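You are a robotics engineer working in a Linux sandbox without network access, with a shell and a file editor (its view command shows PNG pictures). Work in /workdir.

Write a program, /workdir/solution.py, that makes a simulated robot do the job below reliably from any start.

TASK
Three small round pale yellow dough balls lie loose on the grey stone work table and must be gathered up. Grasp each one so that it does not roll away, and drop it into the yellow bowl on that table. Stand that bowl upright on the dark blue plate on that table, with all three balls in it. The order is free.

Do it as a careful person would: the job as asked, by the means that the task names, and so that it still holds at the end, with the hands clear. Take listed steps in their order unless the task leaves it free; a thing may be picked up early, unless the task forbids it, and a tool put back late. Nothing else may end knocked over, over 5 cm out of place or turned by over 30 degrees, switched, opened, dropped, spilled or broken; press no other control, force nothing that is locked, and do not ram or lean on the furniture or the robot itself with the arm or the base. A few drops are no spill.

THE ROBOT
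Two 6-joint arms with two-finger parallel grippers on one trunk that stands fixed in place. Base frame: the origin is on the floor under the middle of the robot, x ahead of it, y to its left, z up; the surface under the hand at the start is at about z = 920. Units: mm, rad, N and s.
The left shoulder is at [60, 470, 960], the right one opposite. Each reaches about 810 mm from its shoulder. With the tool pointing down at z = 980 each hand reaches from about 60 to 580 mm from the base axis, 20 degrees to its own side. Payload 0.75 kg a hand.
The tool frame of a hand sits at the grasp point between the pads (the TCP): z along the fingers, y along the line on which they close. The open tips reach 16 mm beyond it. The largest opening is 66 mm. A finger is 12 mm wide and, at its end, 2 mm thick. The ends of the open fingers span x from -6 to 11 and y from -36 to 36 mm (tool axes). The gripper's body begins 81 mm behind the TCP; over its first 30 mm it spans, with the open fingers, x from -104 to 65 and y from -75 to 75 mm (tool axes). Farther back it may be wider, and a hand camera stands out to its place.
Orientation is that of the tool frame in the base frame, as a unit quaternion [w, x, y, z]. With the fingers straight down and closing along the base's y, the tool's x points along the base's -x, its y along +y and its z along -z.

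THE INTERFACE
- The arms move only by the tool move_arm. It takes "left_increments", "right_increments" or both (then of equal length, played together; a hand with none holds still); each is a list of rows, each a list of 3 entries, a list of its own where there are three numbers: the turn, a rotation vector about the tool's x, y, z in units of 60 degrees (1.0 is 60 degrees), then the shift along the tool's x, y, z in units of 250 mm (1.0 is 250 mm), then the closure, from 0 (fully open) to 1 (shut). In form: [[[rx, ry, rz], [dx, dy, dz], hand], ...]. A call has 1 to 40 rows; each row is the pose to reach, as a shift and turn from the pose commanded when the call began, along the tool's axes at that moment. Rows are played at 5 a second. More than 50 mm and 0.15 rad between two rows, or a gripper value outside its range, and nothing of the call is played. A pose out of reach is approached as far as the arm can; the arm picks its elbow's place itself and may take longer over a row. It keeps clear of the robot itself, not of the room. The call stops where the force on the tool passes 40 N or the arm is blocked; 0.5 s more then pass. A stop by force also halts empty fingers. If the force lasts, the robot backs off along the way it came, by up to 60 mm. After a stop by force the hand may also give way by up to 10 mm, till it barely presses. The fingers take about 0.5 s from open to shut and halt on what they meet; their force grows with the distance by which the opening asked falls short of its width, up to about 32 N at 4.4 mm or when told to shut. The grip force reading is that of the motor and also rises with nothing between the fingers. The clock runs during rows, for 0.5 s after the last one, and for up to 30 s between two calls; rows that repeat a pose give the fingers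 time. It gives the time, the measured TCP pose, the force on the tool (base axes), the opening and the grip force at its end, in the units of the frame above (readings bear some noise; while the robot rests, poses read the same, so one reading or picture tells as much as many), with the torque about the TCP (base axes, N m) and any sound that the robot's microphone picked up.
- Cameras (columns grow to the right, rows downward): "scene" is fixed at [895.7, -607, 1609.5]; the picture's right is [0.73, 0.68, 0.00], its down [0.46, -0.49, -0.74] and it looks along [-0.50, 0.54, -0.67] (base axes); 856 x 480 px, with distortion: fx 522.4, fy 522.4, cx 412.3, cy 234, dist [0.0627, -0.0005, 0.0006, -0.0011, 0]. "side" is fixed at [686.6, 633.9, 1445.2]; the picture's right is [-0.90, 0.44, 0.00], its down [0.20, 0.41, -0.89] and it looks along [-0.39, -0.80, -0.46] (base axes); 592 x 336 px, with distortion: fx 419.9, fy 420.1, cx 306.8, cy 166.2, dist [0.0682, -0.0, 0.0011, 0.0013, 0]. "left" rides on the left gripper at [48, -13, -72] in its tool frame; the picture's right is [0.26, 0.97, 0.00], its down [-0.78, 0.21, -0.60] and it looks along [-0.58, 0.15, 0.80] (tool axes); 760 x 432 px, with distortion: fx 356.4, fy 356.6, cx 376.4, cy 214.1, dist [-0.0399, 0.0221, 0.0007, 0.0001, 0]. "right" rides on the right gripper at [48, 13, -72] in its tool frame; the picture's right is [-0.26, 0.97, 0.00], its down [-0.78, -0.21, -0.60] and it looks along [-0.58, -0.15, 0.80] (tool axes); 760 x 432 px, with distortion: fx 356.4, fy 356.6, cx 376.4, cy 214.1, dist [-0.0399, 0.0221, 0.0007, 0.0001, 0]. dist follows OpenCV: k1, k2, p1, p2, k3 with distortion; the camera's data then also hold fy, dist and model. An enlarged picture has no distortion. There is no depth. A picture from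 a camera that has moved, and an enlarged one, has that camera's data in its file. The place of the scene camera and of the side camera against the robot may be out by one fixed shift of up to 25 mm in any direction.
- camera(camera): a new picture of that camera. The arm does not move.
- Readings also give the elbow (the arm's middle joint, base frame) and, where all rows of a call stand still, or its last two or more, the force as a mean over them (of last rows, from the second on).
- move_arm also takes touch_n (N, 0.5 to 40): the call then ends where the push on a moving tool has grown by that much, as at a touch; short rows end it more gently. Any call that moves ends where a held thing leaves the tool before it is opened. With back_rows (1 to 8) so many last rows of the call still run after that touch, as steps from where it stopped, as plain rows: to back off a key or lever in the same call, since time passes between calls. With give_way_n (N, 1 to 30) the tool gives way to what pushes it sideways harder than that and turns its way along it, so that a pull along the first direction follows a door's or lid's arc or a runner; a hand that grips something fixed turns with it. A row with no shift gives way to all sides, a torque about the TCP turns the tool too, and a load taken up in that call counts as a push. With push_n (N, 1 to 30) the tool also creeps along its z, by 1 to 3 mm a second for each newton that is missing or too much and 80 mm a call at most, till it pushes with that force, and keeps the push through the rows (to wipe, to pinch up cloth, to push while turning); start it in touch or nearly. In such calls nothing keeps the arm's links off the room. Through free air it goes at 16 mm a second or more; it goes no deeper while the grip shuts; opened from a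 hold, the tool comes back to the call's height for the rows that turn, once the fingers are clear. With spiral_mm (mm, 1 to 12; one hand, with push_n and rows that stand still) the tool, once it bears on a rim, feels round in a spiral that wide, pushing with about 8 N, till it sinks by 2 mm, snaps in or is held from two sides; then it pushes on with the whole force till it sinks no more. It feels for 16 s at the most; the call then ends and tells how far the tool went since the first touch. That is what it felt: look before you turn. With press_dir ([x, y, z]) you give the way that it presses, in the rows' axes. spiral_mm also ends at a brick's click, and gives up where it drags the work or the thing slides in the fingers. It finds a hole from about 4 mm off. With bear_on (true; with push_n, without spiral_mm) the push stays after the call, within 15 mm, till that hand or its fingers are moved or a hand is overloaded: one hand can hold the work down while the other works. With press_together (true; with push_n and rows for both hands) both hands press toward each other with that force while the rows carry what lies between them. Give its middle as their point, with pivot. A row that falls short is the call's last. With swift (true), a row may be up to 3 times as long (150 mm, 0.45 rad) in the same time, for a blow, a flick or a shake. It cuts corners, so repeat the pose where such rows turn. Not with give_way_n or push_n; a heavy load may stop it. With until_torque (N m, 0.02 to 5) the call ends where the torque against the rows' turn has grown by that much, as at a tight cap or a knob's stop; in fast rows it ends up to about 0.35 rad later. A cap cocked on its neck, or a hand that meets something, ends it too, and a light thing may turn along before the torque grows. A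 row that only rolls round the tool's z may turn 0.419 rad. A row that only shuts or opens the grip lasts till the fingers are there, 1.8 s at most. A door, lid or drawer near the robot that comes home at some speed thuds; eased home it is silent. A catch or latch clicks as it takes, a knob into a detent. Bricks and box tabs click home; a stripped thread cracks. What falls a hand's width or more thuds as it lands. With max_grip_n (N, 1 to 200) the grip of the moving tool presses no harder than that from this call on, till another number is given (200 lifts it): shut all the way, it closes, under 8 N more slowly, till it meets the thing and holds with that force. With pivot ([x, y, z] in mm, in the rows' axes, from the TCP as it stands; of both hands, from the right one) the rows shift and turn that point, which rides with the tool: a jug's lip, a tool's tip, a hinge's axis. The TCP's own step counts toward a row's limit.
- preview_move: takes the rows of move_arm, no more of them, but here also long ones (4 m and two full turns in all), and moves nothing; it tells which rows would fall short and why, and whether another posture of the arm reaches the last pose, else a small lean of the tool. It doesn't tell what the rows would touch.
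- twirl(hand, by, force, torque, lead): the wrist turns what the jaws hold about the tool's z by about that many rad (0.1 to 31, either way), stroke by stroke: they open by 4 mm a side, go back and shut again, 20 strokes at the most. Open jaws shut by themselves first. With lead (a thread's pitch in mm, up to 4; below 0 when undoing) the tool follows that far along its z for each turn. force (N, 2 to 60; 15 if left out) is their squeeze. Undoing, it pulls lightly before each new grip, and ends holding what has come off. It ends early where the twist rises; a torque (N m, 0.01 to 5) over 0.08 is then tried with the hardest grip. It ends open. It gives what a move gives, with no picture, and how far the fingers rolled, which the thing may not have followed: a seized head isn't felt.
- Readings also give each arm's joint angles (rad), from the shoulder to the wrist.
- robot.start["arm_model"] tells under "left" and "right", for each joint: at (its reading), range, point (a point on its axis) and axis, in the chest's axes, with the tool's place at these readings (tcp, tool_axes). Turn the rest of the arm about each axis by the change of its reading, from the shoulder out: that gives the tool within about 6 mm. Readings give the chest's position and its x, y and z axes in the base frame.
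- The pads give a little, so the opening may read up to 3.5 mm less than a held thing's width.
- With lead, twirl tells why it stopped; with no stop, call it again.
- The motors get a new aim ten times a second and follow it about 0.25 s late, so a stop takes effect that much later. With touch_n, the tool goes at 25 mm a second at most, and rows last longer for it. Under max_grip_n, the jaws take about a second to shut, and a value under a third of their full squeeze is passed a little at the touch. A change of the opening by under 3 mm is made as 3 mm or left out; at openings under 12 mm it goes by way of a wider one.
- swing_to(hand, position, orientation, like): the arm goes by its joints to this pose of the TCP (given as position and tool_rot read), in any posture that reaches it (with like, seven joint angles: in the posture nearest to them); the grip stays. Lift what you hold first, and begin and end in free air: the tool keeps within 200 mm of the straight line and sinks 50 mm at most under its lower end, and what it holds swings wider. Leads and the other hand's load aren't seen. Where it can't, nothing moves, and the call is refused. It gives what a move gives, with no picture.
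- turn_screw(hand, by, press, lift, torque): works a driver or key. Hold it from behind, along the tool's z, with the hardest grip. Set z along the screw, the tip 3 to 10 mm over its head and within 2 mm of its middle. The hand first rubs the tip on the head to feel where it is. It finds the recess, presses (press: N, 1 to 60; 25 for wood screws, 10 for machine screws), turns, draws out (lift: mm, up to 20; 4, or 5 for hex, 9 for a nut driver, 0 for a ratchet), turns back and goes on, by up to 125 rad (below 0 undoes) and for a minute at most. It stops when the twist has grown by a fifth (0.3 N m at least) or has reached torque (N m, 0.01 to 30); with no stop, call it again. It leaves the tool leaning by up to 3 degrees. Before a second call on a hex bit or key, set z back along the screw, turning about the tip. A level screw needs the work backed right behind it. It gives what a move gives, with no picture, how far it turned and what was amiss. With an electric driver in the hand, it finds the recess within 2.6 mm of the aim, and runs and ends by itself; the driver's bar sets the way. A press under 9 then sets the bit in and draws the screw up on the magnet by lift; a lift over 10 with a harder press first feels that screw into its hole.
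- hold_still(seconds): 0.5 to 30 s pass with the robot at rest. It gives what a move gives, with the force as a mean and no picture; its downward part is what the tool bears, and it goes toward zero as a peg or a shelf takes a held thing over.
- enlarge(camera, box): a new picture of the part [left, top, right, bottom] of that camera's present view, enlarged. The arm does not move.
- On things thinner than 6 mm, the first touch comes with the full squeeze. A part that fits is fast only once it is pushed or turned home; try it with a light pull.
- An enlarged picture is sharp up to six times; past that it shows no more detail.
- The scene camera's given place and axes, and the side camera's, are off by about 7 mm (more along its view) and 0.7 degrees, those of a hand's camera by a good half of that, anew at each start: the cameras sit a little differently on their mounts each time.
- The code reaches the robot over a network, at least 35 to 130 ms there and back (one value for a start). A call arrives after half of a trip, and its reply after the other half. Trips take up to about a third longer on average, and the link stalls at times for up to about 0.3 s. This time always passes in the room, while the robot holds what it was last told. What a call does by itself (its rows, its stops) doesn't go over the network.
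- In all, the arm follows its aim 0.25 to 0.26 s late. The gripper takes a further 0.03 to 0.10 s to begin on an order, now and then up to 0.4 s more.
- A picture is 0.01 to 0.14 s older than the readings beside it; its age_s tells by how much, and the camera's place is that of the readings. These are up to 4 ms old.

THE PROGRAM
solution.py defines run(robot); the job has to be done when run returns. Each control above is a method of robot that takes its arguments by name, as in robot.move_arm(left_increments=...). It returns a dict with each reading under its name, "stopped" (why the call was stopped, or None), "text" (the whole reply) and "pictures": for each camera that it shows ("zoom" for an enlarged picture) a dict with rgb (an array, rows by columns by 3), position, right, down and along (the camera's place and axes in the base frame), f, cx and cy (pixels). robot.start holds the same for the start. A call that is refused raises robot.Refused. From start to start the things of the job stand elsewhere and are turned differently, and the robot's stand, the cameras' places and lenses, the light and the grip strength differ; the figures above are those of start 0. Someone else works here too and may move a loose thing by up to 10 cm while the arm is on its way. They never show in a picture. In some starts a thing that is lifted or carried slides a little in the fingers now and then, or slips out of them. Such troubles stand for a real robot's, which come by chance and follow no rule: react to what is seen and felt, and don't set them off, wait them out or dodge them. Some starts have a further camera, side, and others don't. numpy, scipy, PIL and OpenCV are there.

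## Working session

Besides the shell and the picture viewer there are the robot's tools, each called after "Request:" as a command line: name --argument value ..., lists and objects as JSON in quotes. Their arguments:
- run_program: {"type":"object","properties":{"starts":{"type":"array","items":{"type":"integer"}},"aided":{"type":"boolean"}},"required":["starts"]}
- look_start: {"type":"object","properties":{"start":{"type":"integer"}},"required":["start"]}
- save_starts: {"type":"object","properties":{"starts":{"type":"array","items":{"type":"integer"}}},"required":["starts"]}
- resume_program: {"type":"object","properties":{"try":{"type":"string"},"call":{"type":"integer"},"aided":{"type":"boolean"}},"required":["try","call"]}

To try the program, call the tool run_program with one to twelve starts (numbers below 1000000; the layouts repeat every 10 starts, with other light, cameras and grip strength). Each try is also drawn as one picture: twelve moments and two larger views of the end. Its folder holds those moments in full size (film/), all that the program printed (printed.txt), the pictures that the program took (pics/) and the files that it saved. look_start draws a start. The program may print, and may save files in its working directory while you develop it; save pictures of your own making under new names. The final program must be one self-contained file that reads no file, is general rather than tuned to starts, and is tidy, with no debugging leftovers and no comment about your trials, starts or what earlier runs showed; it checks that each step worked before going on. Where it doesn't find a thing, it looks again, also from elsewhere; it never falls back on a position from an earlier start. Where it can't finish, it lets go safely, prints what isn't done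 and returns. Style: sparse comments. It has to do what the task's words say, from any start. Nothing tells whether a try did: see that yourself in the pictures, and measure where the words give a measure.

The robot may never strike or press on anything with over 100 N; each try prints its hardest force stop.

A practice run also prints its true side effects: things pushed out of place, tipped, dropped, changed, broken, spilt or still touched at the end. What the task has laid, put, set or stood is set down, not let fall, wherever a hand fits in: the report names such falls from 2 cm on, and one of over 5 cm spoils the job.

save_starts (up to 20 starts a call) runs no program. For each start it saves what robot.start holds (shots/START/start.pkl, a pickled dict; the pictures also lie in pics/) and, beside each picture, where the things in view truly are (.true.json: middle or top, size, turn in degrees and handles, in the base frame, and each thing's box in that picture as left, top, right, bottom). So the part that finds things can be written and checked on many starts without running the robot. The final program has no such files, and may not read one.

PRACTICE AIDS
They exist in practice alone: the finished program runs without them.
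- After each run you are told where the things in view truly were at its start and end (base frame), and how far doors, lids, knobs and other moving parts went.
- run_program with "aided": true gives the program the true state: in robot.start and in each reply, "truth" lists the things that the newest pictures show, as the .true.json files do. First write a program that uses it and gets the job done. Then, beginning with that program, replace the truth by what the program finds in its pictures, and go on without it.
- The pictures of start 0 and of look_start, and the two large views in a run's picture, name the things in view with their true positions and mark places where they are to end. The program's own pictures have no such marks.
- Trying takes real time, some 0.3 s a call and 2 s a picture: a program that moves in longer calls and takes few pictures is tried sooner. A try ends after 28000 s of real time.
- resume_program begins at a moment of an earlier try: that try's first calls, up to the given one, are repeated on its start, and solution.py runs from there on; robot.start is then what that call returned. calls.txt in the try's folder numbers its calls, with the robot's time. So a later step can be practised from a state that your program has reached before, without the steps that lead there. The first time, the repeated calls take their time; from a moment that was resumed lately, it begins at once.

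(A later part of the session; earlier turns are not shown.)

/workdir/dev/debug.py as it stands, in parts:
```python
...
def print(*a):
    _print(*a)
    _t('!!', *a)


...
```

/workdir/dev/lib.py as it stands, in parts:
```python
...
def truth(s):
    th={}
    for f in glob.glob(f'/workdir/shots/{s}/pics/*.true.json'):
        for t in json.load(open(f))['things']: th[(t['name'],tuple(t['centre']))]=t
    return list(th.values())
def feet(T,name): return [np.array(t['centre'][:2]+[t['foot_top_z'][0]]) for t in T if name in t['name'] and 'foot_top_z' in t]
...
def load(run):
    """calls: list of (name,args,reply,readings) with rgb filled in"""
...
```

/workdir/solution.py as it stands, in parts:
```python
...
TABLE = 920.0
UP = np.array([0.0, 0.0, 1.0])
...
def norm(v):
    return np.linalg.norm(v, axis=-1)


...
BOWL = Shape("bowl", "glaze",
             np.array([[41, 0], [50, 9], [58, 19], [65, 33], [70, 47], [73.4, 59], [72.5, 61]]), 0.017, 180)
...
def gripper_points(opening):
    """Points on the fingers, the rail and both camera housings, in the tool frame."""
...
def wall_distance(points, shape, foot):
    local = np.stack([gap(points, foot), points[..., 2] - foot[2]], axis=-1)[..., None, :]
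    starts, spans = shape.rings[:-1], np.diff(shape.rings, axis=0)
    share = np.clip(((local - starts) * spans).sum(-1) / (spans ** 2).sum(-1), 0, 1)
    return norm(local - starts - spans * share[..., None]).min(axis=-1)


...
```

View /workdir/dev/z.png

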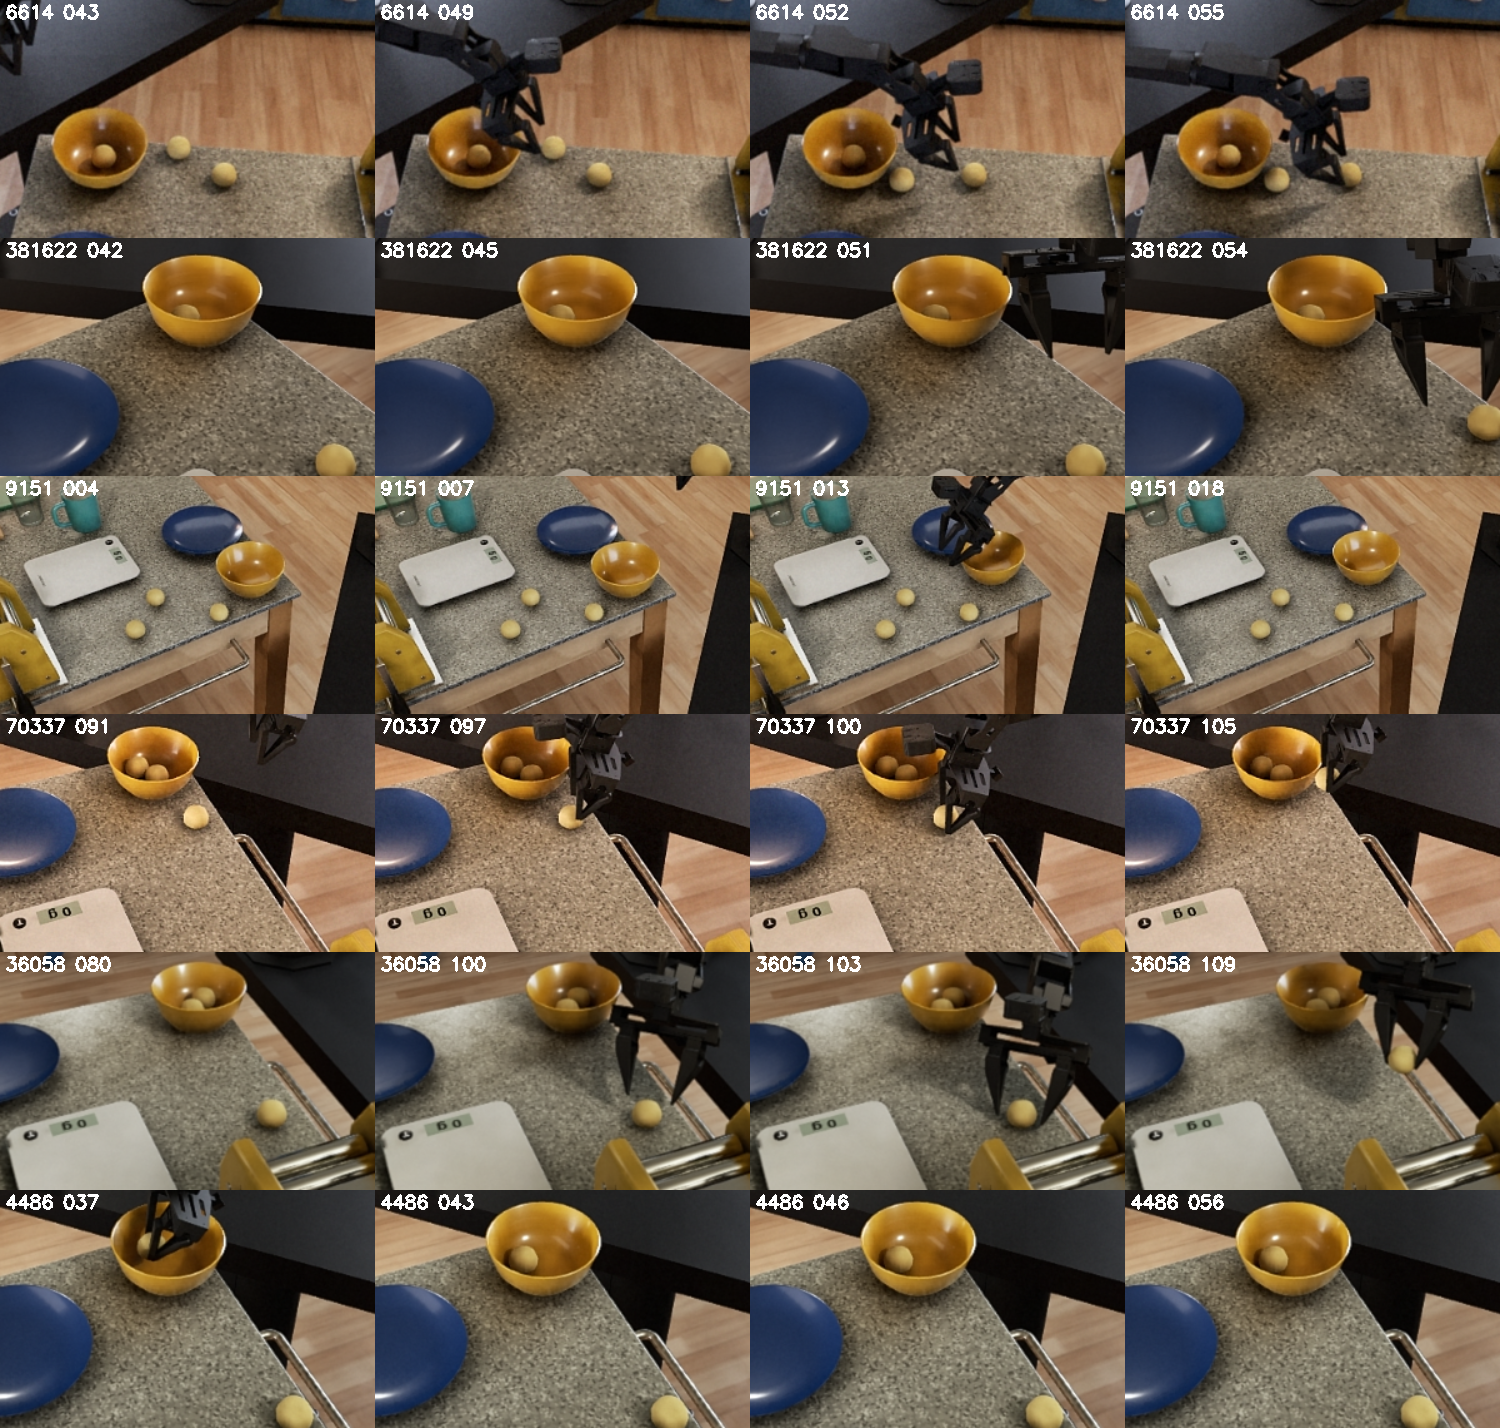

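```bash
cd /workdir && cat > dev/v5.py <<'E'
from lib import *
def pose(f):
    p=json.load(open(f)); hand=f.split('_')[-1][:-5]; s=1 if hand=='left' else -1
    C=np.array([p['right'],p['down'],p['along']]); T=np.array([[0.26*s,0.97,0],[-0.78,0.21*s,-0.6],[-0.58,0.15*s,0.8]])
    A=Rotation.from_matrix(C.T@T).as_matrix()
    return np.array(p['position'])-A@[48,-13*s,-72],A
for s,fs in ((6614,('045_right','050_right','053_right')),(381622,('048_left','052_left','055_left')),(9151,None)):
    run=f'/workdir/runs/023_start{s}/pics/'
    if fs is None: fs=[os.path.basename(f)[:-5] for f in sorted(glob.glob(run+'0[01]*_[lr]*.json'))][2:5]
    for f in fs:
        p,A=pose(run+f+'.json'); pts=p+gripper_points(60)@A.T
        T=truth(s%10)
        print(s,f,p.round(),'lowest over table %.0f'%(pts[:,2].min()-TABLE),'to balls',[int(norm(pts-b-UP*14).min()-20) for b in feet(T,'ball')],'to bowl %.0f'%wall_distance(pts,BOWL,feet(T,'bowl')[0]).min())
E
cd dev && python3 v5.py; cd ..; cmp solution.py dev/final_v3.py && grep -n "open(\|pickle\|truth\|json\|start [0-9]" solution.py; grep -c "#" solution.py; grep -l "Not done" runs/02[23]_*/printed.txt
```

```text
6614 045_right [ 420. -140. 1146.] lowest over table 209 to balls [257, 208, 263] to bowl 153
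6614 050_right [ 489.  -77. 1019.] lowest over table 81 to balls [101, 53, 111] to bowl 34
6614 053_right [536. -31. 987.] lowest over table 49 to balls [37, 33, 51] to bowl 23
381622 048_left [ 482.  231. 1151.] lowest over table 214 to balls [215, 189, 209] to bowl 210
381622 052_left [ 494.  156. 1027.] lowest over table 89 to balls [134, 62, 98] to bowl 78
381622 055_left [ 544.  159. 1007.] lowest over table 69 to balls [84, 72, 51] to bowl 84
9151 006_right [ 304. -222. 1149.] lowest over table 212 to balls [412, 274, 348] to bowl 156
9151 009_right [ 426. -151. 1148.] lowest over table 211 to balls [296, 204, 244] to bowl 150
10
```

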